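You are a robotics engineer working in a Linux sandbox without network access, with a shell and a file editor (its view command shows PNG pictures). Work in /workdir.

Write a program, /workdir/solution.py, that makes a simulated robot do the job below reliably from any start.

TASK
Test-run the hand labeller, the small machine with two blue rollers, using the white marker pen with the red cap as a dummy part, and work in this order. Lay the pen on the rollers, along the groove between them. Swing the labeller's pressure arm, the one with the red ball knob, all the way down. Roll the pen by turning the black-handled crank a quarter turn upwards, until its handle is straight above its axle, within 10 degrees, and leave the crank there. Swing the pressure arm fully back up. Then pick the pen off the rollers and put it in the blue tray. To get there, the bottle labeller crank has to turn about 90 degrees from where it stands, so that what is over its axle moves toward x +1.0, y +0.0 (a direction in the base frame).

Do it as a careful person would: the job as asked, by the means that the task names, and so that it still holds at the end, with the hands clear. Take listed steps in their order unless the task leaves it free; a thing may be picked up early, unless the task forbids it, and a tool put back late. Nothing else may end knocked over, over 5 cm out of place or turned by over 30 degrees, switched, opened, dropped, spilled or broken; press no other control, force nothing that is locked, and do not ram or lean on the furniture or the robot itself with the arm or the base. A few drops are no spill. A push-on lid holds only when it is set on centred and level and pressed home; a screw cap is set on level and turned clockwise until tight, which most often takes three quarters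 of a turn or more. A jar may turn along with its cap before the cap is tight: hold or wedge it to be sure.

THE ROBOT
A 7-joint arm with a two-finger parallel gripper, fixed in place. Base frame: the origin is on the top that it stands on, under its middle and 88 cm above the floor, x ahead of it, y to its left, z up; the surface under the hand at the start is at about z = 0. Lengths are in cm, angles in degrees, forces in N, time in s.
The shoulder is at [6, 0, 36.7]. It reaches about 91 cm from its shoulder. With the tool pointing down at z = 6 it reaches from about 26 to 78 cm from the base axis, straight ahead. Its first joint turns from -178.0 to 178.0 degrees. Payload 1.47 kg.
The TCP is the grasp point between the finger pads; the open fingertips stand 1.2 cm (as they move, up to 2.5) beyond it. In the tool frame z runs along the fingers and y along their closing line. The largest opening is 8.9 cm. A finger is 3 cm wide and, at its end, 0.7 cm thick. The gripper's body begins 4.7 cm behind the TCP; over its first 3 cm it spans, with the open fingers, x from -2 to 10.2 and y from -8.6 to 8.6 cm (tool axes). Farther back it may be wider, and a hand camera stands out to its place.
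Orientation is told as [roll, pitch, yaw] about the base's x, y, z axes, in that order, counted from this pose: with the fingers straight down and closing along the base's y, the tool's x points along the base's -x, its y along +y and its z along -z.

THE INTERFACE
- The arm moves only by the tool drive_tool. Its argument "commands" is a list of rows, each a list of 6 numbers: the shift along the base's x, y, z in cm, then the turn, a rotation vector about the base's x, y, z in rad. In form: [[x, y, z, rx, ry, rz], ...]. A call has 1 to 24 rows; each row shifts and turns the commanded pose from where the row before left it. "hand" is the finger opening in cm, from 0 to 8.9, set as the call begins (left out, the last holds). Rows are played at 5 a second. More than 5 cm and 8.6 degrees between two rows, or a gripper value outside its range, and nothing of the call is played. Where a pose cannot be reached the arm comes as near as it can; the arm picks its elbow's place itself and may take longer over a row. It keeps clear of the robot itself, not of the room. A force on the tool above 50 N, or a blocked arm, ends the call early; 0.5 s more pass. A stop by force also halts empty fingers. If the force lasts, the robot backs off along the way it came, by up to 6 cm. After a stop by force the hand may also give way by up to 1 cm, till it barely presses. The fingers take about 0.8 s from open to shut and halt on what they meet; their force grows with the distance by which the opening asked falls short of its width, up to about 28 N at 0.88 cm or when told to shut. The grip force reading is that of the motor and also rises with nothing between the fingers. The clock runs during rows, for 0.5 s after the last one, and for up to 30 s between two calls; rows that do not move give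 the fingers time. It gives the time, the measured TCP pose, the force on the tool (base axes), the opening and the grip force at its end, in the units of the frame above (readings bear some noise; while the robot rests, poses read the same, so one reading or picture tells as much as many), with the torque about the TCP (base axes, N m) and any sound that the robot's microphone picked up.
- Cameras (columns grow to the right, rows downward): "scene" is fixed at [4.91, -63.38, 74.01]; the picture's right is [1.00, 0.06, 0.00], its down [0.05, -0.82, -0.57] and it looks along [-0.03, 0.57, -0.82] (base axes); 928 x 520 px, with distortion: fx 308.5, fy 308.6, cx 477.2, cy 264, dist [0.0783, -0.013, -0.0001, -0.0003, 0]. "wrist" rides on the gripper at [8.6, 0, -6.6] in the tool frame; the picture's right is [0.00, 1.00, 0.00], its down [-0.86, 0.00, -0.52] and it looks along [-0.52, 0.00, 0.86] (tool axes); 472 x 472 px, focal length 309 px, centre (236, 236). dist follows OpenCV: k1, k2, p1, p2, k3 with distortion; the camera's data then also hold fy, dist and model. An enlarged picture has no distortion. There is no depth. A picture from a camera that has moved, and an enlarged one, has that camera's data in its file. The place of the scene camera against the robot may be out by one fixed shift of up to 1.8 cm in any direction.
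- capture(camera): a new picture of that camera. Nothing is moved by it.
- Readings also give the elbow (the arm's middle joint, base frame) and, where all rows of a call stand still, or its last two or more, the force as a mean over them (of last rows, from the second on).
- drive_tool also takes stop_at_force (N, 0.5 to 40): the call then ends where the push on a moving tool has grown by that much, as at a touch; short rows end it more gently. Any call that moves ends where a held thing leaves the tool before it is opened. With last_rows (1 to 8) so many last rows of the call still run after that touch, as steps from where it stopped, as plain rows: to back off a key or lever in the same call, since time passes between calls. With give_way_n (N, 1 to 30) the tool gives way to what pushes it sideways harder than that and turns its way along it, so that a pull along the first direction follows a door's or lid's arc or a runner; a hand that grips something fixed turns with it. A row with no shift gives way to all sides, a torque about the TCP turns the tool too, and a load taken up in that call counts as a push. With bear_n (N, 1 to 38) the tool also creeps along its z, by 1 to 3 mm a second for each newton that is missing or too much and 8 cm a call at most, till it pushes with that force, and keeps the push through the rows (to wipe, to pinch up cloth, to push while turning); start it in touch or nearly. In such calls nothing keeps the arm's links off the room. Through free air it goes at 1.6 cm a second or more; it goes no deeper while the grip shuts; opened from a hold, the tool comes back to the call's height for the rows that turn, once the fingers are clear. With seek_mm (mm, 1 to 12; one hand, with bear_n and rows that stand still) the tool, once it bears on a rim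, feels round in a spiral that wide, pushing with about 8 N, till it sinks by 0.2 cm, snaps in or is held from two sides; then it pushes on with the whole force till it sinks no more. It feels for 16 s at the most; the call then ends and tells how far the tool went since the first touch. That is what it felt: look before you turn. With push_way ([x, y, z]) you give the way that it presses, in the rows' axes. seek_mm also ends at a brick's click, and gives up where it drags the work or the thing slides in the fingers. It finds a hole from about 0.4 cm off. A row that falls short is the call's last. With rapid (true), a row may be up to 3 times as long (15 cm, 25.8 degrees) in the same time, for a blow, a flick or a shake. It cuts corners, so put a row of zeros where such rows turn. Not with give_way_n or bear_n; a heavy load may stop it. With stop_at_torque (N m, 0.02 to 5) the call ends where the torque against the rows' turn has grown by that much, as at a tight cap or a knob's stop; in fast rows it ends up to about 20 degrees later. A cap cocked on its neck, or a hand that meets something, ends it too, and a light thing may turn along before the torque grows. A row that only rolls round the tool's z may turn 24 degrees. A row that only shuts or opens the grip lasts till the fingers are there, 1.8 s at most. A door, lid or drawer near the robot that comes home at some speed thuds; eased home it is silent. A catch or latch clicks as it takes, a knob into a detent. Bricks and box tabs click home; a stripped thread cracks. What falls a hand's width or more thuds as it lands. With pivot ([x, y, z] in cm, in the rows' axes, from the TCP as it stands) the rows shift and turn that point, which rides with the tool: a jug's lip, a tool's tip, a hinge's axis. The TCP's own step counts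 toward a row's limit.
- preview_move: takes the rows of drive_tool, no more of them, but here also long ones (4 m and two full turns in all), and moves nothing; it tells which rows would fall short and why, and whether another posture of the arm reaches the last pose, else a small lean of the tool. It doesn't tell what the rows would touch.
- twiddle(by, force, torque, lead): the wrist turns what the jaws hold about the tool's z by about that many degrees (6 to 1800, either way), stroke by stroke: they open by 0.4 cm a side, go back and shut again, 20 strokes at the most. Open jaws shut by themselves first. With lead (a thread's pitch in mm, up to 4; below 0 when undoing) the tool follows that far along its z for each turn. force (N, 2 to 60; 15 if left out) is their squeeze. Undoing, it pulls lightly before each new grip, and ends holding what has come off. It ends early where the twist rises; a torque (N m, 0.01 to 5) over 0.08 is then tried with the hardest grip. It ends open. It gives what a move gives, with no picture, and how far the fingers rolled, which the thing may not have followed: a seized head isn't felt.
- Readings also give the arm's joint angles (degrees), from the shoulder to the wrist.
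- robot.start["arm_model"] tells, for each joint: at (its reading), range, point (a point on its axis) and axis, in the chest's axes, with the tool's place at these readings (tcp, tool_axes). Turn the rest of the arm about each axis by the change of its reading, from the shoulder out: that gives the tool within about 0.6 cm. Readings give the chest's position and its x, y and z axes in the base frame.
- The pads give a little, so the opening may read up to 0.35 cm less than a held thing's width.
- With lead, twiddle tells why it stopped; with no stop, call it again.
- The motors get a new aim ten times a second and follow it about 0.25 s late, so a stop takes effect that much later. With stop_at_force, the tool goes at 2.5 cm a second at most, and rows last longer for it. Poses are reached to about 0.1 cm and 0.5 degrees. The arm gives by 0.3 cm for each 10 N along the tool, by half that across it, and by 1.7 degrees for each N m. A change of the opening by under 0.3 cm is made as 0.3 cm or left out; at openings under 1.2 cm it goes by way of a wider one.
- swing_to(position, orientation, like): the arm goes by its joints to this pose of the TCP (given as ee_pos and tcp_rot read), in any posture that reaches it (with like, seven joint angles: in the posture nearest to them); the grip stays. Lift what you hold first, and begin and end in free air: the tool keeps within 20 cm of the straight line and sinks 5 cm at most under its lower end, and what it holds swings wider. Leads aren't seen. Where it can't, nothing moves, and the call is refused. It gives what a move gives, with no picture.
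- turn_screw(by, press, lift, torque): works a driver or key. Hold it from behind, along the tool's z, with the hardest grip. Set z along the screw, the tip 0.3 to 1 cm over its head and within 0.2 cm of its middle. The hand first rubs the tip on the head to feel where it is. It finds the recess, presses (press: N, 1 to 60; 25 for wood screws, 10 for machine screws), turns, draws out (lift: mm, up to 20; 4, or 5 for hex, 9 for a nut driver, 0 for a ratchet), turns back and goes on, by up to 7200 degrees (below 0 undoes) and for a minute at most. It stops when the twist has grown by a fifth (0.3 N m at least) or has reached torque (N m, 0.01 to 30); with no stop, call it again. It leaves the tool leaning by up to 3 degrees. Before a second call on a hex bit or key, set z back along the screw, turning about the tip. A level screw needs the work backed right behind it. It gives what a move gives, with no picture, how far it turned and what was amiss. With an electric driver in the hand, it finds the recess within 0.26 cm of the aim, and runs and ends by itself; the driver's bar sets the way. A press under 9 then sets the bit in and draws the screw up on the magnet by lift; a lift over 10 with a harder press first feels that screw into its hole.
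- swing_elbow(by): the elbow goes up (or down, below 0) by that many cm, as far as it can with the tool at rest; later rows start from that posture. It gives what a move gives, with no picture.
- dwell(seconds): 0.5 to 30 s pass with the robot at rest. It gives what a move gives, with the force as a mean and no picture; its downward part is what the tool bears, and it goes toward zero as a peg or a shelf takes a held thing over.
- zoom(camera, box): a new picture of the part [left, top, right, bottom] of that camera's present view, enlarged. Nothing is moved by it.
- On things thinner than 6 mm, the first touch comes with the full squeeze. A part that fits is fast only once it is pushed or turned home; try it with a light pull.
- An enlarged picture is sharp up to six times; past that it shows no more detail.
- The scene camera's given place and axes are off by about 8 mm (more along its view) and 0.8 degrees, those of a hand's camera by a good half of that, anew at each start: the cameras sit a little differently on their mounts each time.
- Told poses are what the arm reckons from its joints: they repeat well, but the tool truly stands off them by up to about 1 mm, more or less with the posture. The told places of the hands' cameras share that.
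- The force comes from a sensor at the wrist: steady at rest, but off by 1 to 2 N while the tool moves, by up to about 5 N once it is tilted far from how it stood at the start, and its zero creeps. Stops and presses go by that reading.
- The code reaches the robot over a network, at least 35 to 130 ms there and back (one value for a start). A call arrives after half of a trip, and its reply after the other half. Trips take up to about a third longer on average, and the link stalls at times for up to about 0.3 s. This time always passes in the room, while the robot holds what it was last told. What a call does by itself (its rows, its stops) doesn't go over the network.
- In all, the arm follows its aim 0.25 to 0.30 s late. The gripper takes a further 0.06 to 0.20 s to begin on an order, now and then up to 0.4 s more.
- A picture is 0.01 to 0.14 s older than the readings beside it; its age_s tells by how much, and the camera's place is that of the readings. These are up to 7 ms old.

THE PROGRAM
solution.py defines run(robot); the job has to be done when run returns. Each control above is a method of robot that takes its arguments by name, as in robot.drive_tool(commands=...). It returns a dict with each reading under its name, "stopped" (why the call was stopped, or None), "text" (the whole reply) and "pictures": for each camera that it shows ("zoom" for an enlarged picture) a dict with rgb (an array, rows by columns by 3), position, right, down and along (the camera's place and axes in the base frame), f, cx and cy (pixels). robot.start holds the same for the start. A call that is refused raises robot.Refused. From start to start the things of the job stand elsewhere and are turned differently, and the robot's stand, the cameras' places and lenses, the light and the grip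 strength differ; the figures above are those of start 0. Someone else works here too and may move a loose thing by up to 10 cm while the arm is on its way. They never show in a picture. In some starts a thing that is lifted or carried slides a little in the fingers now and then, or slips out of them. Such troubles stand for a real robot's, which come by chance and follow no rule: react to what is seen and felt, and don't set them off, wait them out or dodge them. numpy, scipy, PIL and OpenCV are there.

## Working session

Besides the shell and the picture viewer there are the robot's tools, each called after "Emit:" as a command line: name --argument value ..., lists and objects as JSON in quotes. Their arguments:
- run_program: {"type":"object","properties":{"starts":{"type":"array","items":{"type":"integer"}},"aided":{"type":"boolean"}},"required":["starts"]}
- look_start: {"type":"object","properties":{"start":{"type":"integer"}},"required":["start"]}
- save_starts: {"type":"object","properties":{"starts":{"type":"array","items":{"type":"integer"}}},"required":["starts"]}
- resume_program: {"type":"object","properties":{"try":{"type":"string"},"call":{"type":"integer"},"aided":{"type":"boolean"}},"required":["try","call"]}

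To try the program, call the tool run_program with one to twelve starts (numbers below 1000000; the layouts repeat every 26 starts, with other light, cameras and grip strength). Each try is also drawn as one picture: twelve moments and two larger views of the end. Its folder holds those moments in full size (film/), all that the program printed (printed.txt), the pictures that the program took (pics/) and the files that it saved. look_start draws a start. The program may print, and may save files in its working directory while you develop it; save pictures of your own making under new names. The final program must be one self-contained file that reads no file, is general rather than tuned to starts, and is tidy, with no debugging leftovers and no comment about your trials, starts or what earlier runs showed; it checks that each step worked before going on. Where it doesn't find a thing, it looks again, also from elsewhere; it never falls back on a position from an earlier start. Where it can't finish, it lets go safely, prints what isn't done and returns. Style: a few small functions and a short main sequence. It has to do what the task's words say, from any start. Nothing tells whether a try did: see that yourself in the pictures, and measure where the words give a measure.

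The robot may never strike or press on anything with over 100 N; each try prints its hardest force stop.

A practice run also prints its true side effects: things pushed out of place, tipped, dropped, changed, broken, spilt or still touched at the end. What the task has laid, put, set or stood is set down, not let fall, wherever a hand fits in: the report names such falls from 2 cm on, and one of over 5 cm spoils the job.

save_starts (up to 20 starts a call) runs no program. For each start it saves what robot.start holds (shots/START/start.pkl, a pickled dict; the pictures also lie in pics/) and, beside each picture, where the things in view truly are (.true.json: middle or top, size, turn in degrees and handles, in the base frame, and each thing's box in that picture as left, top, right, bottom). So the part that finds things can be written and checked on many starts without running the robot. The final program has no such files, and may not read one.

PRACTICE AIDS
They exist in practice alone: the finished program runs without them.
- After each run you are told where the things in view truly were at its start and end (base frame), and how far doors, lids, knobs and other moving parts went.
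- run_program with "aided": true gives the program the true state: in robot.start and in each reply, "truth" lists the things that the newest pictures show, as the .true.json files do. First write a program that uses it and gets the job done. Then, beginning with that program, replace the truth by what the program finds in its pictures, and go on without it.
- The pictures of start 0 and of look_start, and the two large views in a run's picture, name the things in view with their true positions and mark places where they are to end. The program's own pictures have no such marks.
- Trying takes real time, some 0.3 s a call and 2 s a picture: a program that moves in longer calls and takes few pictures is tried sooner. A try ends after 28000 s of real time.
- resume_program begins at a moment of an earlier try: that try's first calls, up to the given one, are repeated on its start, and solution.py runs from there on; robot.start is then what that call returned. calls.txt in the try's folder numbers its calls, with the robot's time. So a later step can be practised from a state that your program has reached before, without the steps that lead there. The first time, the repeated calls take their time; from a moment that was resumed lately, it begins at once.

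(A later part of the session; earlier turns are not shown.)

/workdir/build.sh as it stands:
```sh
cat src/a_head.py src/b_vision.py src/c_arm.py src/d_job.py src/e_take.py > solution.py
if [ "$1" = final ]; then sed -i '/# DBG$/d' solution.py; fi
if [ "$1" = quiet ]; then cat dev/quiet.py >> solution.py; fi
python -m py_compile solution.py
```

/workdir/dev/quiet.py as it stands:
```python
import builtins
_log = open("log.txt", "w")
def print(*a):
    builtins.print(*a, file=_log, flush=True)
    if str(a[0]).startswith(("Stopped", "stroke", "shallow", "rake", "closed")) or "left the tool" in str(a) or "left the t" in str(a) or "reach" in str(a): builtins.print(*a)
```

Emit:
run_program --starts '[1040,1041,1042,1044,1046,1048,1050,1053,1056,1059,1061,1064]'

```text
start 1040: the program ran to its end; ended at 193 s after 115 calls; force stops 0; side effects: none; picture: runs/085_start1040/film.png
truly, at the start (base frame, cm): marker pen middle [40.2, -47.2, 0.9], turned -12.0 degrees; bottle labeller rollers top [57.0, -40.0, 6.7], turned -90.0 degrees; bottle labeller pressure arm middle [64.2, -40.0, 20.6], turned to -0.0 degrees (shut 0.0, open 85.0); bottle labeller crank middle [54.0, -43.8, 6.0], turned to 90.0 degrees (shut 0.0, open 360.0); catch tray middle [6.2, -68.1, 2.5], turned 158.0 degrees; bottle cap middle [28.0, -30.0, 9.3], turned -61.0 degrees; pill bottle middle [20.0, -39.0, 4.9], turned -40.0 degrees; bottle cap middle [20.0, -21.0, 9.3], turned 155.0 degrees; pill bottle middle [28.0, -30.0, 4.9], turned -61.0 degrees; vial crimper lever middle [52.8, -17.4, 30.0], turned to -0.0 degrees (shut 0.0, open 70.0); pill bottle middle [20.0, -21.0, 4.9], turned 155.0 degrees; desiccant canister middle [36.0, -25.4, 1.0], turned 16.0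 degrees; desiccant canister middle [36.1, -20.9, 1.0], turned -162.0 degrees
truly, at the end (base frame, cm): marker pen middle [6.2, -68.3, 1.2], turned -19.0 degrees; bottle labeller rollers top [57.0, -40.0, 6.7], turned -90.0 degrees; bottle labeller pressure arm middle [64.2, -40.0, 20.6], turned to 0.0 degrees (shut 0.0, open 85.0); bottle labeller crank middle [54.9, -43.8, 6.9], turned to 181.5 degrees (shut 0.0, open 360.0); catch tray middle [6.2, -68.1, 2.5], turned 158.0 degrees; pill bottle middle [20.0, -39.0, 4.9], turned -40.0 degrees; record pad middle [22.5, -99.0, 0.5], turned -87.0 degrees; sample dish middle [38.0, -93.0, 0.7], turned -90.0 degrees
truly, parts that move: bottle labeller pressure arm turns from 0 (shut) to 85 (open) degrees: -0 at the start, -0 to 85 on the way, 0 at the end; bottle labeller crank turns from 0 (shut) to 360 (open) degrees: 90 at the start, 90 to 181.5 on the way, 181.5 at the end; vial crimper lever turns from 0 (shut) to 70 (open) degrees: -0 at the start, -0 to -0 on the way, -0 at the end; vial crimper ram slides from 0 (shut) to 45 (open) mm: -0 at the start, -0 to -0 on the way, -0 at the end; bottle labeller idle roller turns from 0 (shut) to 360 (open) degrees: 0 at the start, -205.1 to 1.3 on the way, -104.3 at the end; syrup filler stroke dial turns from 0 (shut) to 180 (open) degrees: 90 at the start, 90 to 90 on the way, 90 at the end; syrup filler lever turns from 0 (shut) to 60 (open) degrees: -0 at the start, -0 to -0 on the way, -0 at the end
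Done: lay the pen on the rollers
Done: swing the pressure arm down
Done: turn the crank
Done: swing the pressure arm up
Done: put the pen in the tray

start 1041: the program ran to its end; ended at 218 s after 125 calls; force stops 0; side effects: none; picture: runs/085_start1041/film.png
truly, at the start (base frame, cm): marker pen middle [34.3, -43.0, 0.9], turned 123.0 degrees; bottle labeller rollers top [57.0, -40.0, 6.7], turned -90.0 degrees; bottle labeller pressure arm middle [64.2, -40.0, 20.6], turned to -0.0 degrees (shut 0.0, open 85.0); bottle labeller crank middle [54.0, -43.8, 6.0], turned to 90.0 degrees (shut 0.0, open 360.0); catch tray middle [17.9, -77.8, 2.5], turned 162.0 degrees; vial crimper lever middle [52.8, -17.4, 30.0], turned to -0.0 degrees (shut 0.0, open 70.0); vial crimper ram middle [54.5, -11.0, 16.6], slid to -0.0 (shut 0.0, open 4.5)
truly, at the end (base frame, cm): marker pen middle [16.3, -77.3, 1.2], turned 29.0 degrees; bottle labeller rollers top [57.0, -40.0, 6.7], turned -90.0 degrees; bottle labeller pressure arm middle [64.2, -40.0, 20.6], turned to 0.0 degrees (shut 0.0, open 85.0); bottle labeller crank middle [54.9, -43.8, 6.9], turned to 179.6 degrees (shut 0.0, open 360.0); catch tray middle [17.9, -77.9, 2.5], turned 162.0 degrees; record pad middle [22.5, -99.0, 0.5], turned -87.0 degrees; sample tablet middle [35.8, -93.0, 0.8], turned -90.0 degrees; sample tablet middle [38.0, -93.0, 0.8], turned -90.0 degrees; sample dish middle [38.0, -93.0, 0.7], turned -90.0 degrees; sample tablet middle [40.2, -93.0, 0.8], turned -90.0 degrees; pill bottle middle [20.0, -39.0, 4.9], turned -40.0 degrees; blister card middle [39.0, -109.0, 0.3], turned -89.0 degrees; thickness gauge data key middle [54.2, -99.0, 15.3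], slid to -0.0 (shut 0.0, open 0.3)
truly, parts that move: bottle labeller pressure arm turns from 0 (shut) to 85 (open) degrees: -0 at the start, -0 to 85 on the way, 0 at the end; bottle labeller crank turns from 0 (shut) to 360 (open) degrees: 90 at the start, 90 to 179.7 on the way, 179.6 at the end; vial crimper lever turns from 0 (shut) to 70 (open) degrees: -0 at the start, -0 to -0 on the way, -0 at the end; vial crimper ram slides from 0 (shut) to 45 (open) mm: -0 at the start, -0 to -0 on the way, -0 at the end; bottle labeller idle roller turns from 0 (shut) to 360 (open) degrees: 0 at the start, -234.2 to 0.8 on the way, -135.4 at the end; syrup filler stroke dial turns from 0 (shut) to 180 (open) degrees: 90 at the start, 90 to 90 on the way, 90 at the end; syrup filler lever turns from 0 (shut) to 60 (open) degrees: -0 at the start, -0 to -0 on the way, -0 at the end; thickness gauge data key slides from 0 (shut) to 3 (open) mm: -0 at the start, -0 to -0 on the way, -0 at the end
Done: lay the pen on the rollers
Done: swing the pressure arm down
Done: turn the crank
Done: swing the pressure arm up
Done: put the pen in the tray

start 1042: the program ran to its end; ended at 257 s after 144 calls; force stops 0; side effects: none; picture: runs/085_start1042/film.png
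truly, at the start (base frame, cm): marker pen middle [46.1, 43.9, 0.9], turned -25.0 degrees; bottle labeller rollers top [40.0, 57.0, 6.7], turned 0.0 degrees; bottle labeller pressure arm middle [40.0, 64.2, 20.6], turned to -0.0 degrees (shut 0.0, open 85.0); bottle labeller crank middle [43.8, 54.0, 6.0], turned to 90.0 degrees (shut 0.0, open 360.0); catch tray middle [85.0, -3.4, 2.5], turned -22.0 degrees; vial crimper lever middle [17.4, 52.8, 30.0], turned to -0.0 degrees (shut 0.0, open 70.0); vial crimper ram middle [11.0, 54.5, 16.6], slid to -0.0 (shut 0.0, open 4.5); bottle cap middle [30.0, 28.0, 9.3], turned 29.0 degrees; bottle cap middle [21.0, 20.0, 9.3], turned -115.0 degrees; desiccant canister middle [16.5, 35.8, 1.0], turned -17.0 degrees
truly, at the end (base frame, cm): marker pen middle [78.9, -3.3, 1.4], turned 109.0 degrees; bottle labeller rollers top [40.0, 57.0, 6.7], turned 0.0 degrees; bottle labeller pressure arm middle [40.0, 64.2, 20.6], turned to -0.0 degrees (shut 0.0, open 85.0); bottle labeller crank middle [43.8, 54.9, 6.9], turned to 179.9 degrees (shut 0.0, open 360.0); catch tray middle [85.0, -3.4, 2.5], turned -22.0 degrees; record pad middle [99.0, 22.5, 0.5], turned 3.0 degrees; sample tablet middle [93.0, 35.8, 0.8], turned 0.0 degrees
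truly, parts that move: bottle labeller pressure arm turns from 0 (shut) to 85 (open) degrees: -0 at the start, -0 to 85 on the way, -0 at the end; bottle labeller crank turns from 0 (shut) to 360 (open) degrees: 90 at the start, 89.6 to 180.2 on the way, 179.9 at the end; vial crimper lever turns from 0 (shut) to 70 (open) degrees: -0 at the start, -0 to -0 on the way, -0 at the end; vial crimper ram slides from 0 (shut) to 45 (open) mm: -0 at the start, -0 to -0 on the way, -0 at the end; bottle labeller idle roller turns from 0 (shut) to 360 (open) degrees: 0 at the start, -145.1 to 0 on the way, -72.2 at the end; syrup filler stroke dial turns from 0 (shut) to 180 (open) degrees: 90 at the start, 90 to 90 on the way, 90 at the end; syrup filler lever turns from 0 (shut) to 60 (open) degrees: -0 at the start, -0 to -0 on the way, -0 at the end
Done: lay the pen on the rollers
Done: swing the pressure arm down
Done: turn the crank
Done: swing the pressure arm up
Done: put the pen in the tray

start 1044: the program ran to its end; ended at 195 s after 112 calls; force stops 0; side effects: none; picture: runs/085_start1044/film.png
truly, at the start (base frame, cm): marker pen middle [32.6, -44.9, 0.9], turned 13.0 degrees; bottle labeller rollers top [57.0, -40.0, 6.7], turned -90.0 degrees; bottle labeller pressure arm middle [64.2, -40.0, 20.6], turned to -0.0 degrees (shut 0.0, open 85.0); bottle labeller crank middle [54.0, -43.8, 6.0], turned to 90.0 degrees (shut 0.0, open 360.0); catch tray middle [12.0, -65.6, 2.5], turned -179.0 degrees; bottle cap middle [28.0, -30.0, 9.3], turned -61.0 degrees; bottle cap middle [20.0, -21.0, 9.3], turned 155.0 degrees; vial crimper lever middle [52.8, -17.4, 30.0], turned to -0.0 degrees (shut 0.0, open 70.0); pill bottle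 middle [20.0, -39.0, 4.9], turned -40.0 degrees; pill bottle middle [28.0, -30.0, 4.9], turned -61.0 degrees; pill bottle middle [20.0, -21.0, 4.9], turned 155.0 degrees
truly, at the end (base frame, cm): marker pen middle [11.5, -65.7, 1.3], turned 6.0 degrees; bottle labeller rollers top [57.0, -40.0, 6.7], turned -90.0 degrees; bottle labeller pressure arm middle [64.2, -40.0, 20.6], turned to 0.0 degrees (shut 0.0, open 85.0); bottle labeller crank middle [54.9, -43.8, 6.9], turned to 180.7 degrees (shut 0.0, open 360.0); catch tray middle [12.0, -65.6, 2.5], turned -179.0 degrees; pill bottle middle [20.0, -39.0, 4.9], turned -40.0 degrees; bottle cap middle [28.0, -30.0, 9.3], turned -61.0 degrees; sample tablet middle [35.8, -93.0, 0.8], turned -90.0 degrees; pill bottle middle [28.0, -30.0, 4.9], turned -61.0 degrees; sample tablet middle [38.0, -93.0, 0.8], turned -90.0 degrees; sample dish middle [38.0, -93.0, 0.7], turned -90.0 degrees; sample tablet middle [40.2, -93.0, 0.8], turned -90.0 degrees
truly, parts that move: bottle labeller pressure arm turns from 0 (shut) to 85 (open) degrees: -0 at the start, -0 to 85 on the way, 0 at the end; bottle labeller crank turns from 0 (shut) to 360 (open) degrees: 90 at the start, 90 to 180.7 on the way, 180.7 at the end; vial crimper lever turns from 0 (shut) to 70 (open) degrees: -0 at the start, -0 to -0 on the way, -0 at the end; vial crimper ram slides from 0 (shut) to 45 (open) mm: -0 at the start, -0 to -0 on the way, -0 at the end; bottle labeller idle roller turns from 0 (shut) to 360 (open) degrees: 0 at the start, -260.9 to 0.5 on the way, -164.8 at the end; syrup filler stroke dial turns from 0 (shut) to 180 (open) degrees: 90 at the start, 90 to 90 on the way, 90 at the end
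Done: lay the pen on the rollers
Done: swing the pressure arm down
Done: turn the crank
Done: swing the pressure arm up
Done: put the pen in the tray

start 1046: the program ran to its end; ended at 207 s after 117 calls; force stops 0; side effects: none; picture: runs/085_start1046/film.png
truly, at the start (base frame, cm): marker pen middle [32.7, -45.6, 0.9], turned 70.0 degrees; bottle labeller rollers top [57.0, -40.0, 6.7], turned -90.0 degrees; bottle labeller pressure arm middle [64.2, -40.0, 20.6], turned to -0.0 degrees (shut 0.0, open 85.0); bottle labeller crank middle [54.0, -43.8, 6.0], turned to 90.0 degrees (shut 0.0, open 360.0); catch tray middle [4.2, -66.0, 2.5], turned 35.0 degrees; vial crimper lever middle [52.8, -17.4, 30.0], turned to -0.0 degrees (shut 0.0, open 70.0); bottle cap middle [28.0, -30.0, 9.3], turned -61.0 degrees; bottle cap middle [20.0, -21.0, 9.3], turned 155.0 degrees; pill bottle middle [28.0, -30.0, 4.9], turned -61.0 degrees; vial crimper ram middle [54.5, -11.0, 16.6], slid to -0.0 (shut 0.0, open 4.5); pill bottle middle [20.0, -39.0, 4.9], turned -40.0 degrees; pill bottle middle [20.0, -21.0, 4.9], turned 155.0 degrees; desiccant canister middle [36.0, -25.4, 1.0], turned 16.0 degrees
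truly, at the end (base frame, cm): marker pen middle [3.9, -66.8, 1.3], turned 38.0 degrees; bottle labeller rollers top [57.0, -40.0, 6.7], turned -90.0 degrees; bottle labeller pressure arm middle [64.2, -40.0, 20.6], turned to -0.0 degrees (shut 0.0, open 85.0); bottle labeller crank middle [54.9, -43.8, 6.9], turned to 180.1 degrees (shut 0.0, open 360.0); catch tray middle [4.2, -66.0, 2.5], turned 35.0 degrees; pill bottle middle [20.0, -39.0, 4.9], turned -40.0 degrees; bottle cap middle [28.0, -30.0, 9.3], turned -61.0 degrees
truly, parts that move: bottle labeller pressure arm turns from 0 (shut) to 85 (open) degrees: -0 at the start, -0 to 85 on the way, -0 at the end; bottle labeller crank turns from 0 (shut) to 360 (open) degrees: 90 at the start, 90 to 180.3 on the way, 180.1 at the end; vial crimper lever turns from 0 (shut) to 70 (open) degrees: -0 at the start, -0 to -0 on the way, -0 at the end; vial crimper ram slides from 0 (shut) to 45 (open) mm: -0 at the start, -0 to -0 on the way, -0 at the end; bottle labeller idle roller turns from 0 (shut) to 360 (open) degrees: 0 at the start, -260.2 to 1.3 on the way, -174.6 at the end; syrup filler stroke dial turns from 0 (shut) to 180 (open) degrees: 90 at the start, 90 to 90 on the way, 90 at the end
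Done: lay the pen on the rollers
Done: swing the pressure arm down
Done: turn the crank
Done: swing the pressure arm up
Done: put the pen in the tray

start 1048: the program ran to its end; ended at 219 s after 118 calls; force stops 0; side effects: none; picture: runs/085_start1048/film.png
truly, at the start (base frame, cm): marker pen middle [62.4, 14.0, 0.9], turned -48.0 degrees; bottle labeller rollers top [82.7, 2.1, 6.7], turned -135.0 degrees; bottle labeller pressure arm middle [87.8, -3.0, 20.6], turned to -0.0 degrees (shut 0.0, open 85.0); bottle labeller crank middle [77.9, 1.6, 6.0], turned to 90.0 degrees (shut 0.0, open 360.0); catch tray middle [32.0, 16.1, 2.5], turned -68.0 degrees
truly, at the end (base frame, cm): marker pen middle [32.1, 16.2, 1.3], turned 102.0 degrees; bottle labeller rollers top [82.7, 2.1, 6.7], turned -135.0 degrees; bottle labeller pressure arm middle [87.8, -3.0, 20.6], turned to -0.0 degrees (shut 0.0, open 85.0); bottle labeller crank middle [78.6, 0.9, 6.9], turned to 181.6 degrees (shut 0.0, open 360.0); catch tray middle [32.0, 16.1, 2.5], turned -68.0 degrees; pill bottle middle [57.3, 29.0, 4.9], turned -85.0 degrees; record pad middle [16.6, -15.2, 0.5], turned -132.0 degrees; sample tablet middle [30.3, -20.4, 0.8], turned -135.0 degrees; bottle cap middle [69.3, 29.7, 9.3], turned -106.0 degrees; sample dish middle [31.8, -21.9, 0.7], turned -135.0 degrees; pill bottle middle [69.3, 29.7, 4.9], turned -106.0 degrees
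truly, parts that move: bottle labeller pressure arm turns from 0 (shut) to 85 (open) degrees: -0 at the start, -0 to 85 on the way, -0 at the end; bottle labeller crank turns from 0 (shut) to 360 (open) degrees: 90 at the start, 90 to 181.6 on the way, 181.6 at the end; vial crimper lever turns from 0 (shut) to 70 (open) degrees: -0 at the start, -0 to -0 on the way, -0 at the end; bottle labeller idle roller turns from 0 (shut) to 360 (open) degrees: 0 at the start, -239.6 to 1.4 on the way, -152.4 at the end; vial crimper ram slides from 0 (shut) to 45 (open) mm: -0 at the start, -0 to -0 on the way, -0 at the end; syrup filler stroke dial turns from 0 (shut) to 180 (open) degrees: 90 at the start, 90 to 90 on the way, 90 at the end
Done: lay the pen on the rollers
Done: swing the pressure arm down
Done: turn the crank
Done: swing the pressure arm up
Done: put the pen in the tray

start 1050: the program ran to its end; ended at 194 s after 115 calls; force stops 0; side effects: none; picture: runs/085_start1050/film.png
truly, at the start (base frame, cm): marker pen middle [31.0, -44.5, 0.9], turned 116.0 degrees; bottle labeller rollers top [57.0, -40.0, 6.7], turned -90.0 degrees; bottle labeller pressure arm middle [64.2, -40.0, 20.6], turned to -0.0 degrees (shut 0.0, open 85.0); bottle labeller crank middle [54.0, -43.8, 6.0], turned to 90.0 degrees (shut 0.0, open 360.0); catch tray middle [22.4, -69.9, 2.5], turned 87.0 degrees; vial crimper lever middle [52.8, -17.4, 30.0], turned to -0.0 degrees (shut 0.0, open 70.0); bottle cap middle [28.0, -30.0, 9.3], turned -61.0 degrees; bottle cap middle [20.0, -21.0, 9.3], turned 155.0 degrees; vial crimper ram middle [54.5, -11.0, 16.6], slid to -0.0 (shut 0.0, open 4.5); pill bottle middle [28.0, -30.0, 4.9], turned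 -61.0 degrees; desiccant canister middle [36.0, -25.4, 1.0], turned 16.0 degrees; pill bottle middle [20.0, -21.0, 4.9], turned 155.0 degrees; pill bottle middle [20.0, -39.0, 4.9], turned -40.0 degrees; desiccant canister middle [36.1, -20.9, 1.0], turned -162.0 degrees; desiccant canister middle [35.8, -16.5, 1.0], turned -107.0 degrees; bottle labeller idle roller middle [59.1, -40.0, 6.0], turned to 0.0 degrees (shut 0.0, open 360.0)
truly, at the end (base frame, cm): marker pen middle [22.9, -70.2, 1.3], turned 83.0 degrees; bottle labeller rollers top [57.0, -40.0, 6.7], turned -90.0 degrees; bottle labeller pressure arm middle [64.2, -40.0, 20.6], turned to 0.0 degrees (shut 0.0, open 85.0); bottle labeller crank middle [54.9, -43.8, 6.9], turned to 182.6 degrees (shut 0.0, open 360.0); catch tray middle [22.4, -69.9, 2.5], turned 87.0 degrees; pill bottle middle [20.0, -39.0, 4.9], turned -40.0 degrees; pill bottle middle [28.0, -30.0, 4.9], turned -61.0 degrees
truly, parts that move: bottle labeller pressure arm turns from 0 (shut) to 85 (open) degrees: -0 at the start, -0 to 85 on the way, 0 at the end; bottle labeller crank turns from 0 (shut) to 360 (open) degrees: 90 at the start, 90 to 182.6 on the way, 182.6 at the end; vial crimper lever turns from 0 (shut) to 70 (open) degrees: -0 at the start, -0 to -0 on the way, -0 at the end; vial crimper ram slides from 0 (shut) to 45 (open) mm: -0 at the start, -0 to -0 on the way, -0 at the end; bottle labeller idle roller turns from 0 (shut) to 360 (open) degrees: 0 at the start, -292.3 to 0 on the way, -207.6 at the end; syrup filler stroke dial turns from 0 (shut) to 180 (open) degrees: 90 at the start, 90 to 90 on the way, 90 at the end
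Done: lay the pen on the rollers
Done: swing the pressure arm down
Done: turn the crank
Done: swing the pressure arm up
Done: put the pen in the tray

start 1053: the program ran to its end; ended at 196 s after 112 calls; force stops 0; side effects: none; picture: runs/085_start1053/film.png
truly, at the start (base frame, cm): marker pen middle [41.7, -44.4, 0.9], turned 46.0 degrees; bottle labeller rollers top [57.0, -40.0, 6.7], turned -90.0 degrees; bottle labeller pressure arm middle [64.2, -40.0, 20.6], turned to -0.0 degrees (shut 0.0, open 85.0); bottle labeller crank middle [54.0, -43.8, 6.0], turned to 90.0 degrees (shut 0.0, open 360.0); catch tray middle [21.6, -58.4, 2.5], turned -78.0 degrees; bottle cap middle [28.0, -30.0, 9.3], turned -61.0 degrees; bottle cap middle [20.0, -21.0, 9.3], turned 155.0 degrees; pill bottle middle [20.0, -39.0, 4.9], turned -40.0 degrees; pill bottle middle [28.0, -30.0, 4.9], turned -61.0 degrees; pill bottle middle [20.0, -21.0, 4.9], turned 155.0 degrees; vial crimper lever middle [52.8, -17.4, 30.0], turned to -0.0 degrees (shut 0.0, open 70.0)
truly, at the end (base frame, cm): marker pen middle [21.8, -58.5, 1.2], turned 95.0 degrees; bottle labeller pressure arm middle [64.2, -40.0, 20.6], turned to 0.0 degrees (shut 0.0, open 85.0); catch tray middle [21.6, -58.4, 2.5], turned -78.0 degrees; pill bottle middle [20.0, -39.0, 4.9], turned -40.0 degrees; desiccant canister middle [36.0, -25.4, 1.0], turned 16.0 degrees; pill bottle middle [20.0, -21.0, 4.9], turned 155.0 degrees; sample tablet middle [35.8, -93.0, 0.8], turned -90.0 degrees; sample tablet middle [38.0, -93.0, 0.8], turned -90.0 degrees; sample dish middle [38.0, -93.0, 0.7], turned -90.0 degrees; sample tablet middle [40.2, -93.0, 0.8], turned -90.0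 degrees; desiccant canister middle [36.1, -20.9, 1.0], turned -162.0 degrees
truly, parts that move: bottle labeller pressure arm turns from 0 (shut) to 85 (open) degrees: -0 at the start, -0 to 85 on the way, 0 at the end; bottle labeller crank turns from 0 (shut) to 360 (open) degrees: 90 at the start, 90 to 180.5 on the way, 180.5 at the end; vial crimper lever turns from 0 (shut) to 70 (open) degrees: -0 at the start, -0 to -0 on the way, -0 at the end; vial crimper ram slides from 0 (shut) to 45 (open) mm: -0 at the start, -0 to -0 on the way, -0 at the end; bottle labeller idle roller turns from 0 (shut) to 360 (open) degrees: 0 at the start, -236.5 to 0 on the way, -129.4 at the end; syrup filler stroke dial turns from 0 (shut) to 180 (open) degrees: 90 at the start, 90 to 90 on the way, 90 at the end; syrup filler lever turns from 0 (shut) to 60 (open) degrees: -0 at the start, -0 to -0 on the way, -0 at the end
Done: lay the pen on the rollers
Done: swing the pressure arm down
Done: turn the crank
Done: swing the pressure arm up
Done: put the pen in the tray

start 1056: the program ran to its end; ended at 291 s after 159 calls; force stops 0; side effects: none; picture: runs/085_start1056/film.png
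truly, at the start (base frame, cm): marker pen middle [63.4, 15.4, 0.9], turned 27.0 degrees; bottle labeller rollers top [82.7, 2.1, 6.7], turned -135.0 degrees; bottle labeller pressure arm middle [87.8, -3.0, 20.6], turned to -0.0 degrees (shut 0.0, open 85.0); bottle labeller crank middle [77.9, 1.6, 6.0], turned to 90.0 degrees (shut 0.0, open 360.0); catch tray middle [28.4, 12.9, 2.5], turned 166.0 degrees; thickness gauge plunger middle [40.5, -39.1, 24.4], slid to 4.99 (shut 0.0, open 5.0); syrup filler lever middle [60.1, -35.9, 26.6], turned to -0.0 degrees (shut 0.0, open 60.0); thickness gauge data key middle [39.1, -37.6, 15.3], slid to -0.0 (shut 0.0, open 0.3); sample tablet middle [33.4, -23.5, 0.8], turned -135.0 degrees; sample tablet middle [31.8, -21.9, 0.8], turned -135.0 degrees; sample dish middle [31.8, -21.9, 0.7], turned -135.0 degrees; sample tablet middle [30.3, -20.4, 0.8], turned -135.0 degrees
truly, at the end (base frame, cm): marker pen middle [28.0, 12.7, 1.4], turned -1.0 degrees; bottle labeller rollers top [82.7, 2.1, 6.7], turned -135.0 degrees; bottle labeller pressure arm middle [87.7, -2.8, 20.6], turned to 1.7 degrees (shut 0.0, open 85.0); bottle labeller crank middle [78.6, 0.9, 6.9], turned to 181.4 degrees (shut 0.0, open 360.0); catch tray middle [28.4, 12.9, 2.5], turned 166.0 degrees; record pad middle [16.6, -15.2, 0.5], turned -132.0 degrees; pill bottle middle [57.3, 29.0, 4.9], turned -85.0 degrees
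truly, parts that move: bottle labeller pressure arm turns from 0 (shut) to 85 (open) degrees: -0 at the start, -0 to 85 on the way, 1.7 at the end; bottle labeller crank turns from 0 (shut) to 360 (open) degrees: 90 at the start, 90 to 181.4 on the way, 181.4 at the end; thickness gauge plunger slides from 0 (shut) to 50 (open) mm: 49.9 at the start, 49.9 to 49.9 on the way, 49.9 at the end; syrup filler lever turns from 0 (shut) to 60 (open) degrees: -0 at the start, -0 to -0 on the way, -0 at the end; thickness gauge data key slides from 0 (shut) to 3 (open) mm: -0 at the start, -0 to -0 on the way, -0 at the end; vial crimper lever turns from 0 (shut) to 70 (open) degrees: -0 at the start, -0 to -0 on the way, -0 at the end; bottle labeller idle roller turns from 0 (shut) to 360 (open) degrees: 0 at the start, -235.3 to 0.1 on the way, -146.3 at the end; vial crimper ram slides from 0 (shut) to 45 (open) mm: -0 at the start, -0 to -0 on the way, -0 at the end
The pen has slipped; fetching it again.
Done: lay the pen on the rollers
Done: swing the pressure arm down
Done: turn the crank
Done: swing the pressure arm up
Stopped, as a pose is out of reach. Not done: put the pen in the tray

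start 1059: the program ran to its end; ended at 195 s after 112 calls; force stops 0; side effects: none; picture: runs/085_start1059/film.png
truly, at the start (base frame, cm): marker pen middle [55.8, -4.1, 0.9], turned 111.0 degrees; bottle labeller rollers top [68.6, 12.0, 6.7], turned -45.0 degrees; bottle labeller pressure arm middle [73.7, 17.1, 20.6], turned to -0.0 degrees (shut 0.0, open 85.0); bottle labeller crank middle [69.1, 7.3, 6.0], turned to 90.0 degrees (shut 0.0, open 360.0); catch tray middle [45.5, -48.4, 2.5], turned -104.0 degrees; vial crimper lever middle [49.6, 25.0, 30.0], turned to -0.0 degrees (shut 0.0, open 70.0); vial crimper ram middle [46.3, 30.8, 16.6], slid to -0.0 (shut 0.0, open 4.5); serum vial middle [27.9, 41.4, 3.2], turned 69.0 degrees; tray middle [27.2, 36.4, 1.3], turned -45.0 degrees; label roll middle [44.5, 54.5, 3.0], turned 9.0 degrees; desiccant canister middle [37.0, 13.7, 1.0], turned -62.0 degrees; uncrimped vial middle [22.7, 15.9, 3.2], turned -114.0 degrees; uncrimped vial middle [18.6, 20.0, 3.2], turned 177.0 degrees
truly, at the end (base frame, cm): marker pen middle [45.9, -48.7, 1.3], turned 80.0 degrees; bottle labeller rollers top [68.6, 12.0, 6.7], turned -45.0 degrees; bottle labeller crank middle [69.8, 7.9, 6.9], turned to 181.2 degrees (shut 0.0, open 360.0); catch tray middle [45.5, -48.4, 2.5], turned -104.0 degrees; pill bottle middle [41.7, -13.4, 4.9], turned 5.0 degrees; record pad middle [85.9, -54.1, 0.5], turned -42.0 degrees
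truly, parts that move: bottle labeller pressure arm turns from 0 (shut) to 85 (open) degrees: -0 at the start, -0 to 85 on the way, 0 at the end; bottle labeller crank turns from 0 (shut) to 360 (open) degrees: 90 at the start, 89.3 to 181.2 on the way, 181.2 at the end; vial crimper lever turns from 0 (shut) to 70 (open) degrees: -0 at the start, -0 to -0 on the way, -0 at the end; vial crimper ram slides from 0 (shut) to 45 (open) mm: -0 at the start, -0 to -0 on the way, -0 at the end; bottle labeller idle roller turns from 0 (shut) to 360 (open) degrees: 0 at the start, -264.1 to 0 on the way, -167.5 at the end; syrup filler stroke dial turns from 0 (shut) to 180 (open) degrees: 90 at the start, 90 to 90 on the way, 90 at the end
Done: lay the pen on the rollers
Done: swing the pressure arm down
Done: turn the crank
Done: swing the pressure arm up
Done: put the pen in the tray

start 1061: the program ran to its end; ended at 220 s after 118 calls; force stops 0; side effects: none; picture: runs/085_start1061/film.png
truly, at the start (base frame, cm): marker pen middle [32.2, -46.3, 0.9], turned -91.0 degrees; bottle labeller rollers top [57.0, -40.0, 6.7], turned -90.0 degrees; bottle labeller pressure arm middle [64.2, -40.0, 20.6], turned to -0.0 degrees (shut 0.0, open 85.0); bottle labeller crank middle [54.0, -43.8, 6.0], turned to 90.0 degrees (shut 0.0, open 360.0); catch tray middle [10.1, -79.1, 2.5], turned -20.0 degrees; vial crimper lever middle [52.8, -17.4, 30.0], turned to -0.0 degrees (shut 0.0, open 70.0); vial crimper ram middle [54.5, -11.0, 16.6], slid to -0.0 (shut 0.0, open 4.5); bottle cap middle [20.0, -21.0, 9.3], turned 155.0 degrees; uncrimped vial middle [27.3, -4.8, 3.2], turned -159.0 degrees; uncrimped vial middle [27.3, 0.9, 3.2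], turned 132.0 degrees; uncrimped vial middle [20.7, -4.6, 3.2], turned -166.0 degrees; bottle cap middle [28.0, -30.0, 9.3], turned -61.0 degrees; uncrimped vial middle [20.7, 1.0, 3.2], turned 39.0 degrees; uncrimped vial middle [27.0, 6.7, 3.2], turned 142.0 degrees; uncrimped vial middle [20.8, 6.8, 3.2], turned 107.0 degrees; pill bottle middle [20.0, -21.0, 4.9], turned 155.0 degrees
truly, at the end (base frame, cm): marker pen middle [10.0, -79.5, 1.4], turned 18.0 degrees; bottle labeller rollers top [57.0, -40.0, 6.7], turned -90.0 degrees; bottle labeller pressure arm middle [64.2, -40.0, 20.6], turned to 0.0 degrees (shut 0.0, open 85.0); bottle labeller crank middle [54.9, -43.8, 6.9], turned to 180.5 degrees (shut 0.0, open 360.0); catch tray middle [10.1, -79.1, 2.5], turned -20.0 degrees; record pad middle [22.5, -99.0, 0.5], turned -87.0 degrees; sample tablet middle [35.8, -93.0, 0.8], turned -90.0 degrees; sample tablet middle [38.0, -93.0, 0.8], turned -90.0 degrees; sample dish middle [38.0, -93.0, 0.7], turned -90.0 degrees; sample tablet middle [40.2, -93.0, 0.8], turned -90.0 degrees; rubber stamp middle [27.0, -112.0, 3.9], turned -90.0 degrees; pill bottle middle [20.0, -39.0, 4.9], turned -40.0 degrees
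truly, parts that move: bottle labeller pressure arm turns from 0 (shut) to 85 (open) degrees: -0 at the start, -0 to 85 on the way, 0 at the end; bottle labeller crank turns from 0 (shut) to 360 (open) degrees: 90 at the start, 89.9 to 180.5 on the way, 180.5 at the end; vial crimper lever turns from 0 (shut) to 70 (open) degrees: -0 at the start, -0 to -0 on the way, -0 at the end; vial crimper ram slides from 0 (shut) to 45 (open) mm: -0 at the start, -0 to -0 on the way, -0 at the end; bottle labeller idle roller turns from 0 (shut) to 360 (open) degrees: 0 at the start, -303.2 to 0.1 on the way, -216.3 at the end; syrup filler stroke dial turns from 0 (shut) to 180 (open) degrees: 90 at the start, 90 to 90 on the way, 90 at the end
Done: lay the pen on the rollers
Done: swing the pressure arm down
Done: turn the crank
Done: swing the pressure arm up
Done: put the pen in the tray

start 1064: the program ran to its end; ended at 245 s after 145 calls; force stops 0; side effects: none; picture: runs/085_start1064/film.png
truly, at the start (base frame, cm): marker pen middle [40.1, 56.5, 0.9], turned -172.0 degrees; bottle labeller rollers top [57.0, 60.0, 6.7], turned -90.0 degrees; bottle labeller pressure arm middle [64.2, 60.0, 20.6], turned to -0.0 degrees (shut 0.0, open 85.0); bottle labeller crank middle [54.0, 56.2, 6.0], turned to 90.0 degrees (shut 0.0, open 360.0); catch tray middle [4.7, 34.7, 2.5], turned 47.0 degrees; pill bottle middle [20.0, 61.0, 4.9], turned -40.0 degrees; bottle cap middle [28.0, 70.0, 9.3], turned -61.0 degrees
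truly, at the end (base frame, cm): marker pen middle [4.2, 34.7, 1.2], turned -127.0 degrees; bottle labeller rollers top [57.0, 60.0, 6.7], turned -90.0 degrees; bottle labeller pressure arm middle [64.2, 60.0, 20.6], turned to 0.0 degrees (shut 0.0, open 85.0); bottle labeller crank middle [54.9, 56.2, 6.9], turned to 180.8 degrees (shut 0.0, open 360.0); catch tray middle [4.7, 34.7, 2.5], turned 47.0 degrees; pill bottle middle [20.0, 61.0, 4.9], turned -40.0 degrees; record pad middle [22.5, 1.0, 0.5], turned -87.0 degrees; bottle cap middle [28.0, 70.0, 9.3], turned -61.0 degrees
truly, parts that move: bottle labeller pressure arm turns from 0 (shut) to 85 (open) degrees: -0 at the start, -0 to 85 on the way, 0 at the end; bottle labeller crank turns from 0 (shut) to 360 (open) degrees: 90 at the start, 89.6 to 180.8 on the way, 180.8 at the end; thickness gauge plunger slides from 0 (shut) to 50 (open) mm: 49.9 at the start, 49.9 to 49.9 on the way, 49.9 at the end; syrup filler lever turns from 0 (shut) to 60 (open) degrees: -0 at the start, -0 to -0 on the way, -0 at the end; vial crimper lever turns from 0 (shut) to 70 (open) degrees: -0 at the start, -0 to -0 on the way, -0 at the end; bottle labeller idle roller turns from 0 (shut) to 360 (open) degrees: 0 at the start, -226.1 to 0.3 on the way, -127 at the end; vial crimper ram slides from 0 (shut) to 45 (open) mm: -0 at the start, -0 to -0 on the way, -0 at the end; syrup filler stroke dial turns from 0 (shut) to 180 (open) degrees: 90 at the start, 90 to 90 on the way, 90 at the end
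Done: lay the pen on the rollers
Done: swing the pressure arm down
Done: turn the crank
Done: swing the pressure arm up
Done: put the pen in the tray
```

```bash
cd /workdir && ls runs/085_start1056 && tail -n 45 runs/085_start1056/calls.txt | cut -c1-260
```

```text
calls.txt
film
film.png
pics
printed.txt
solution.py
115 206.8 s drive_tool
116 208.0 s drive_tool
117 209.2 s drive_tool
118 210.5 s drive_tool
119 212.3 s drive_tool
120 214.2 s drive_tool
121 215.9 s drive_tool
122 216.0 s capture
123 218.5 s drive_tool
124 219.9 s swing_to
125 221.9 s swing_to
126 223.1 s swing_to
127 223.2 s capture
128 227.4 s drive_tool
129 231.0 s drive_tool
130 232.2 s swing_to
131 233.2 s swing_to
132 234.2 s swing_to
133 239.8 s drive_tool
134 242.7 s drive_tool
135 242.8 s capture
136 248.1 s drive_tool
137 249.8 s swing_elbow
138 251.5 s drive_tool
139 253.5 s drive_tool
140 253.6 s capture
141 255.2 s drive_tool
142 260.7 s drive_tool
143 262.1 s drive_tool
144 263.2 s drive_tool
145 263.3 s capture
146 265.6 s drive_tool
147 267.0 s drive_tool
148 268.7 s drive_tool
149 270.7 s drive_tool
150 275.6 s drive_tool
151 275.7 s capture
152 275.9 s capture
153 277.4 s drive_tool
154 279.2 s drive_tool
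155 281.4 s drive_tool
156 282.9 s drive_tool
157 284.9 s drive_tool
158 286.4 s drive_tool
159 291.1 s drive_tool
```

View /workdir/runs/085_start1056/film.png

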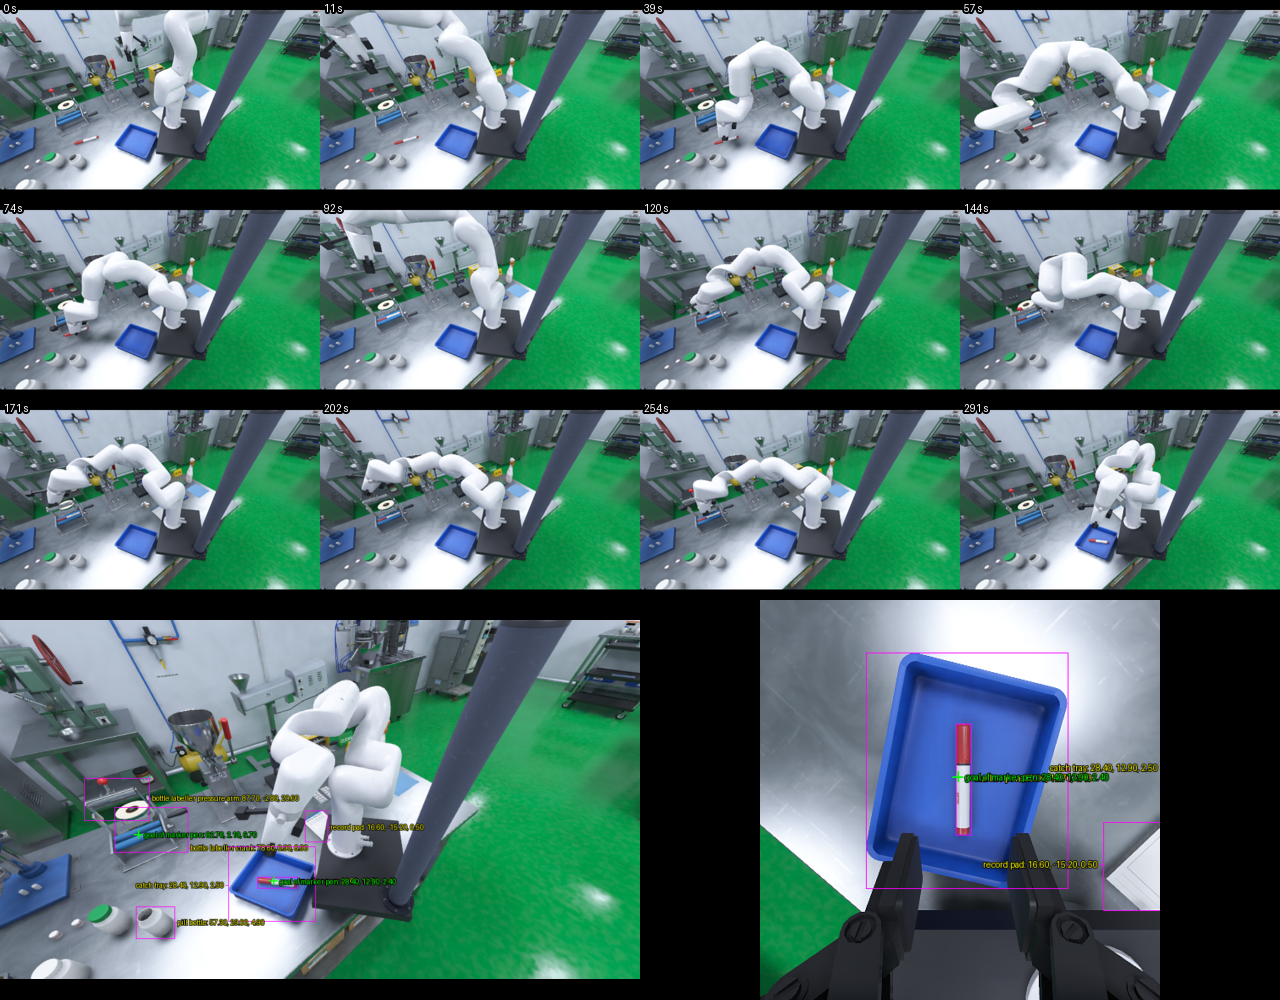

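```bash
cd /workdir && sh build.sh quiet && echo ok
```

```text
ok
```

Emit:
run_program --starts '[1056]'

```text
start 1056: the program ran to its end; ended at 278 s after 157 calls; force stops 0; side effects: none; picture: runs/086_start1056/film.png
truly, at the start (base frame, cm): marker pen middle [63.4, 15.4, 0.9], turned 27.0 degrees; bottle labeller rollers top [82.7, 2.1, 6.7], turned -135.0 degrees; bottle labeller pressure arm middle [87.8, -3.0, 20.6], turned to -0.0 degrees (shut 0.0, open 85.0); bottle labeller crank middle [77.9, 1.6, 6.0], turned to 90.0 degrees (shut 0.0, open 360.0); catch tray middle [28.4, 12.9, 2.5], turned 166.0 degrees; thickness gauge plunger middle [40.5, -39.1, 24.4], slid to 4.99 (shut 0.0, open 5.0); syrup filler lever middle [60.1, -35.9, 26.6], turned to -0.0 degrees (shut 0.0, open 60.0); thickness gauge data key middle [39.1, -37.6, 15.3], slid to -0.0 (shut 0.0, open 0.3); sample tablet middle [33.4, -23.5, 0.8], turned -135.0 degrees; sample tablet middle [31.8, -21.9, 0.8], turned -135.0 degrees; sample dish middle [31.8, -21.9, 0.7], turned -135.0 degrees; sample tablet middle [30.3, -20.4, 0.8], turned -135.0 degrees
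truly, at the end (base frame, cm): marker pen middle [28.0, 13.1, 1.2], turned 0.0 degrees; bottle labeller rollers top [82.7, 2.1, 6.7], turned -135.0 degrees; bottle labeller pressure arm middle [87.6, -2.7, 20.6], turned to 2.4 degrees (shut 0.0, open 85.0); bottle labeller crank middle [78.6, 0.9, 6.9], turned to 181.0 degrees (shut 0.0, open 360.0); catch tray middle [28.4, 12.9, 2.5], turned 166.0 degrees; record pad middle [16.6, -15.2, 0.5], turned -132.0 degrees; pill bottle middle [57.3, 29.0, 4.9], turned -85.0 degrees
truly, parts that move: bottle labeller pressure arm turns from 0 (shut) to 85 (open) degrees: -0 at the start, -0 to 85 on the way, 2.4 at the end; bottle labeller crank turns from 0 (shut) to 360 (open) degrees: 90 at the start, 90 to 181 on the way, 181 at the end; thickness gauge plunger slides from 0 (shut) to 50 (open) mm: 49.9 at the start, 49.9 to 49.9 on the way, 49.9 at the end; syrup filler lever turns from 0 (shut) to 60 (open) degrees: -0 at the start, -0 to -0 on the way, -0 at the end; thickness gauge data key slides from 0 (shut) to 3 (open) mm: -0 at the start, -0 to -0 on the way, -0 at the end; vial crimper lever turns from 0 (shut) to 70 (open) degrees: -0 at the start, -0 to -0 on the way, -0 at the end; bottle labeller idle roller turns from 0 (shut) to 360 (open) degrees: 0 at the start, -266.6 to 0 on the way, -153.7 at the end; vial crimper ram slides from 0 (shut) to 45 (open) mm: -0 at the start, -0 to -0 on the way, -0 at the end
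   stop: stopped in row 3: the held thing left the too [92.03 -4.22 23.75] [ 3.9  0.6 -1.3]
   stop: stopped in row 7: the held thing left the too [92.16 -4.43 23.23] [-1.8  2.1  0.1]
   stop: time: 210.3
ee_pos: [18.66, 6.35, 39.09]
tcp_rot: [0.4, 34.1, -153.0]
ft_force: [-0.2, -0.6, 0.6]
wrist_torque: [0.06, 0.03, 0.06]
finger_gap: 5.42
finger_force: 0.0
joint angles: [7.5, -116.3, 0.2, 168.9, 10.6, 94.6, -15.4]
elbow: [-22.3, -3.7, 28.39]
out of reach, approached as far as the arm can: [18.66  6.35 39.09] [-0.2 -0.6  0.6]
stroke
stroke
closed 1.68 [ 0.9 -0.5  2.2]
```

```bash
cd /workdir && cut -c1-200 runs/086_start1056/log.txt | grep -v "^fit\|scores\|  swing\|swing from" | sed -n 1,140p
```

```text
view [14.8, 45.9, -9.7, 64.9, -5.3, 59.5, -129.1] [30.11, 5.41, 53.4]
view [17.5, 41.6, -19.0, 75.1, 14.7, 46.1, -54.9] [28.6, 5.28, 55.31]
view [60.8, 54.5, -60.7, 94.2, 20.2, 30.5, 48.1] [22.39, 19.92, 51.59]
elbow [60.8, 54.5, -60.7] [36.1, 37.1, -27.4]
plan [((True, 0, 0), 44), ((True, 0, 1.5), 47)]
plan [((True, 0, 0), 44), ((True, 0, 1.5), 47)]
grasp [ 0.01 -0.   -0.01] 1.68 [ 0.  -0.7 -0.2]
in hand [-0.26 -0.07  2.16] [0.936 0.    0.353]
held [-0.1   0.05 10.18] [0.002 1.    0.026]
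   stop: stopped in row 8: the force on the tool chang [82.42  1.86 10.  ] [-0.3 -0.2  0.9]
touch [0.01 0.08 7.88] 7.15 [-0.3 -0.2  0.9] [0.03 0.06 0.03]
Done: lay the pen on the rollers
lever -0.5 0.82
knob grip 2.55 [-0.5 -0.6  0.2] 20.2 [-27.2, 71.3, 48.7, 52.6, -65.2, 28.7, 11.9]
  leg 64.8 5.6 2.76 [20.9 10.  -0.4] [-31.6, 63.1, 47.6, 67.8, -74.9, 25.0, 10.8]
  leg 47.4 8.6 2.8 [17.8  3.1  9.2] [-32.6, 57.4, 45.4, 77.1, -80.7, 22.4, 7.6]
  leg 34.9 13.5 2.55 [14.3 -5.5 21.8] [-32.3, 54.1, 43.5, 82.7, -90.3, 21.3, 8.3]
  leg 22.0 13.2 2.55 [ 8.6 -8.  24. ] [-31.0, 53.4, 41.4, 85.2, -95.0, 19.9, 6.5]
  leg 8.6 12.6 2.55 [ 5.8 -6.3 23.4] [-29.1, 54.2, 39.3, 86.0, -99.7, 19.0, 6.4]
  leg -1.3 13.8 2.52 [ 5.7 -3.6 26.7] [-27.9, 55.6, 38.1, 85.6, -104.3, 18.5, 11.2]
  leg -1.8 15.8 2.52 [ 7.8 -2.  29.5] [-27.7, 56.1, 37.9, 85.1, -105.0, 18.4, 11.7]
lever 85.5 0.69
Done: swing the pressure arm down
crank -1.0 0.5
crank grip 2.55 [-0.3  0.1 -0.2]
crank lag 96 0.2 2.62 [-3.2 -0.3 -0.9]
crank 91.0 0.48
Done: turn the crank
lever 85.5 0.74
knob grip 2.55 [-0.1 -0.5  0.2] 19.9 [-30.7, 56.2, 42.0, 86.8, -99.3, 20.8, 4.0]
  leg 70.6 11.4 2.52 [-21.8 -13.2 -12.3] [-33.9, 56.9, 47.1, 85.2, -88.4, 23.9, 6.8]
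  leg 54.6 9.9 2.52 [-24.7 -11.2  -6.8] [-34.2, 58.8, 49.3, 80.3, -82.2, 25.5, 8.1]
  leg 37.8 9.2 2.52 [-23.6  -5.7  -3.6] [-33.1, 61.9, 50.5, 73.1, -76.7, 27.3, 10.3]
  leg 19.6 7.8 2.52 [-22.9  -4.2   1.2] [-30.6, 66.9, 51.6, 62.9, -71.1, 29.5, 11.8]
  leg 1.2 7.6 2.87 [-16.9   8.2   1.6] [-25.3, 74.5, 52.2, 48.1, -66.6, 31.4, 9.9]
   stop: stopped in row 3: the held thing left the too [92.03 -4.22 23.75] [ 3.9  0.6 -1.3]
  leg -3.3 6.8 2.2 [ 2.4  3.2 -1.3] [-22.5, 77.4, 52.2, 42.3, -64.7, 32.3, 6.5]
   stop: stopped in row 7: the held thing left the too [92.16 -4.43 23.23] [-1.8  2.1  0.1]
  leg -5.6 6.9 1.5 [-2.8  0.2  0.1] [-21.6, 77.9, 50.5, 41.2, -64.3, 31.6, 7.0]
lever 7.5 0.72
knob grip 2.55 [-0.2  2.2  0.2] 20.2 [-29.1, 68.3, 49.1, 58.4, -68.0, 28.4, 11.6]
  leg 3.9 6.4 2.52 [-22.2  -4.4   4.4] [-26.9, 71.5, 50.1, 52.6, -65.0, 30.0, 11.3]
  leg -2.5 6.4 2.76 [-18.5   5.2   3.8] [-24.3, 75.2, 50.9, 45.6, -63.2, 31.4, 7.0]
  leg -5.3 6.1 2.8 [-13.4  13.4   0.8] [-22.6, 77.1, 51.0, 42.0, -62.6, 31.9, 5.4]
  leg -8.5 5.4 2.34 [-9.9 18.6  0.4] [-20.6, 79.3, 51.3, 37.7, -61.7, 32.8, 3.2]
lever 3.0 0.75
knob grip 2.55 [-0.1 -0.2  0.3] 19.9 [-27.2, 69.1, 46.5, 55.2, -63.3, 28.0, 10.9]
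  leg 1.8 4.3 2.52 [-16.7  -7.4   4.9] [-26.5, 70.4, 47.1, 52.9, -61.9, 28.7, 10.1]
  leg -0.7 6.1 2.52 [-20.7  -3.9   5.9] [-25.0, 72.6, 47.7, 49.1, -60.8, 29.7, 7.8]
  leg -3.1 6.2 2.76 [-17.7   2.9   4. ] [-23.7, 74.3, 48.0, 46.0, -60.1, 30.2, 6.1]
  leg -5.5 6.3 2.87 [-13.7  10.9   1.7] [-22.0, 76.3, 48.3, 42.3, -59.4, 30.9, 4.4]
  leg -8.5 5.8 2.48 [-11.2  15.7   0.3] [-20.3, 78.4, 48.5, 38.4, -58.6, 31.7, 2.4]
lever 2.0 0.73
Done: swing the pressure arm up
   stop: time: 210.3
ee_pos: [18.66, 6.35, 39.09]
tcp_rot: [0.4, 34.1, -153.0]
ft_force: [-0.2, -0.6, 0.6]
wrist_torque: [0.06, 0.03, 0.06]
finger_gap: 5.42
finger_force: 0.0
joint angles: [7.5, -116.3, 0.2, 168.9, 10.6, 94.6, -15.4]
elbow: [-22.3, -3.7, 28.39]
out of reach, approached as far as the arm can: [18.66  6.35 39.09] [-0.2 -0.6  0.6]
unwind [7.5, -116.3, 0.2, 168.9, 10.6, 94.6, -15.4]
tray [28.2 12.8  0. ] 170
elbow [141.2, -89.5, -77.5] [152.2, -50.6, -133.6]
stroke
stroke
ledge [ 2.55 -0.43  7.55] [ 0.3 -0.4  0.2]
closed 1.68 [ 0.9 -0.5  2.2]
tray plan 0 -30 0 0 0
tray seen 16 wrist [ 1.2 -0.5  0. ]
in hand [-0.72 -0.08  2.32] [0.929 0.003 0.37 ]
tray plan 0 -30 0 0 0
   stop: stopped in row 8: the force on the tool chang [28.01 12.8   3.64] [ 0.2 -0.7  0.8]
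tray touch [0.   0.04 0.05] [ 0.2 -0.7  0.8]
Done: put the pen in the tray
```

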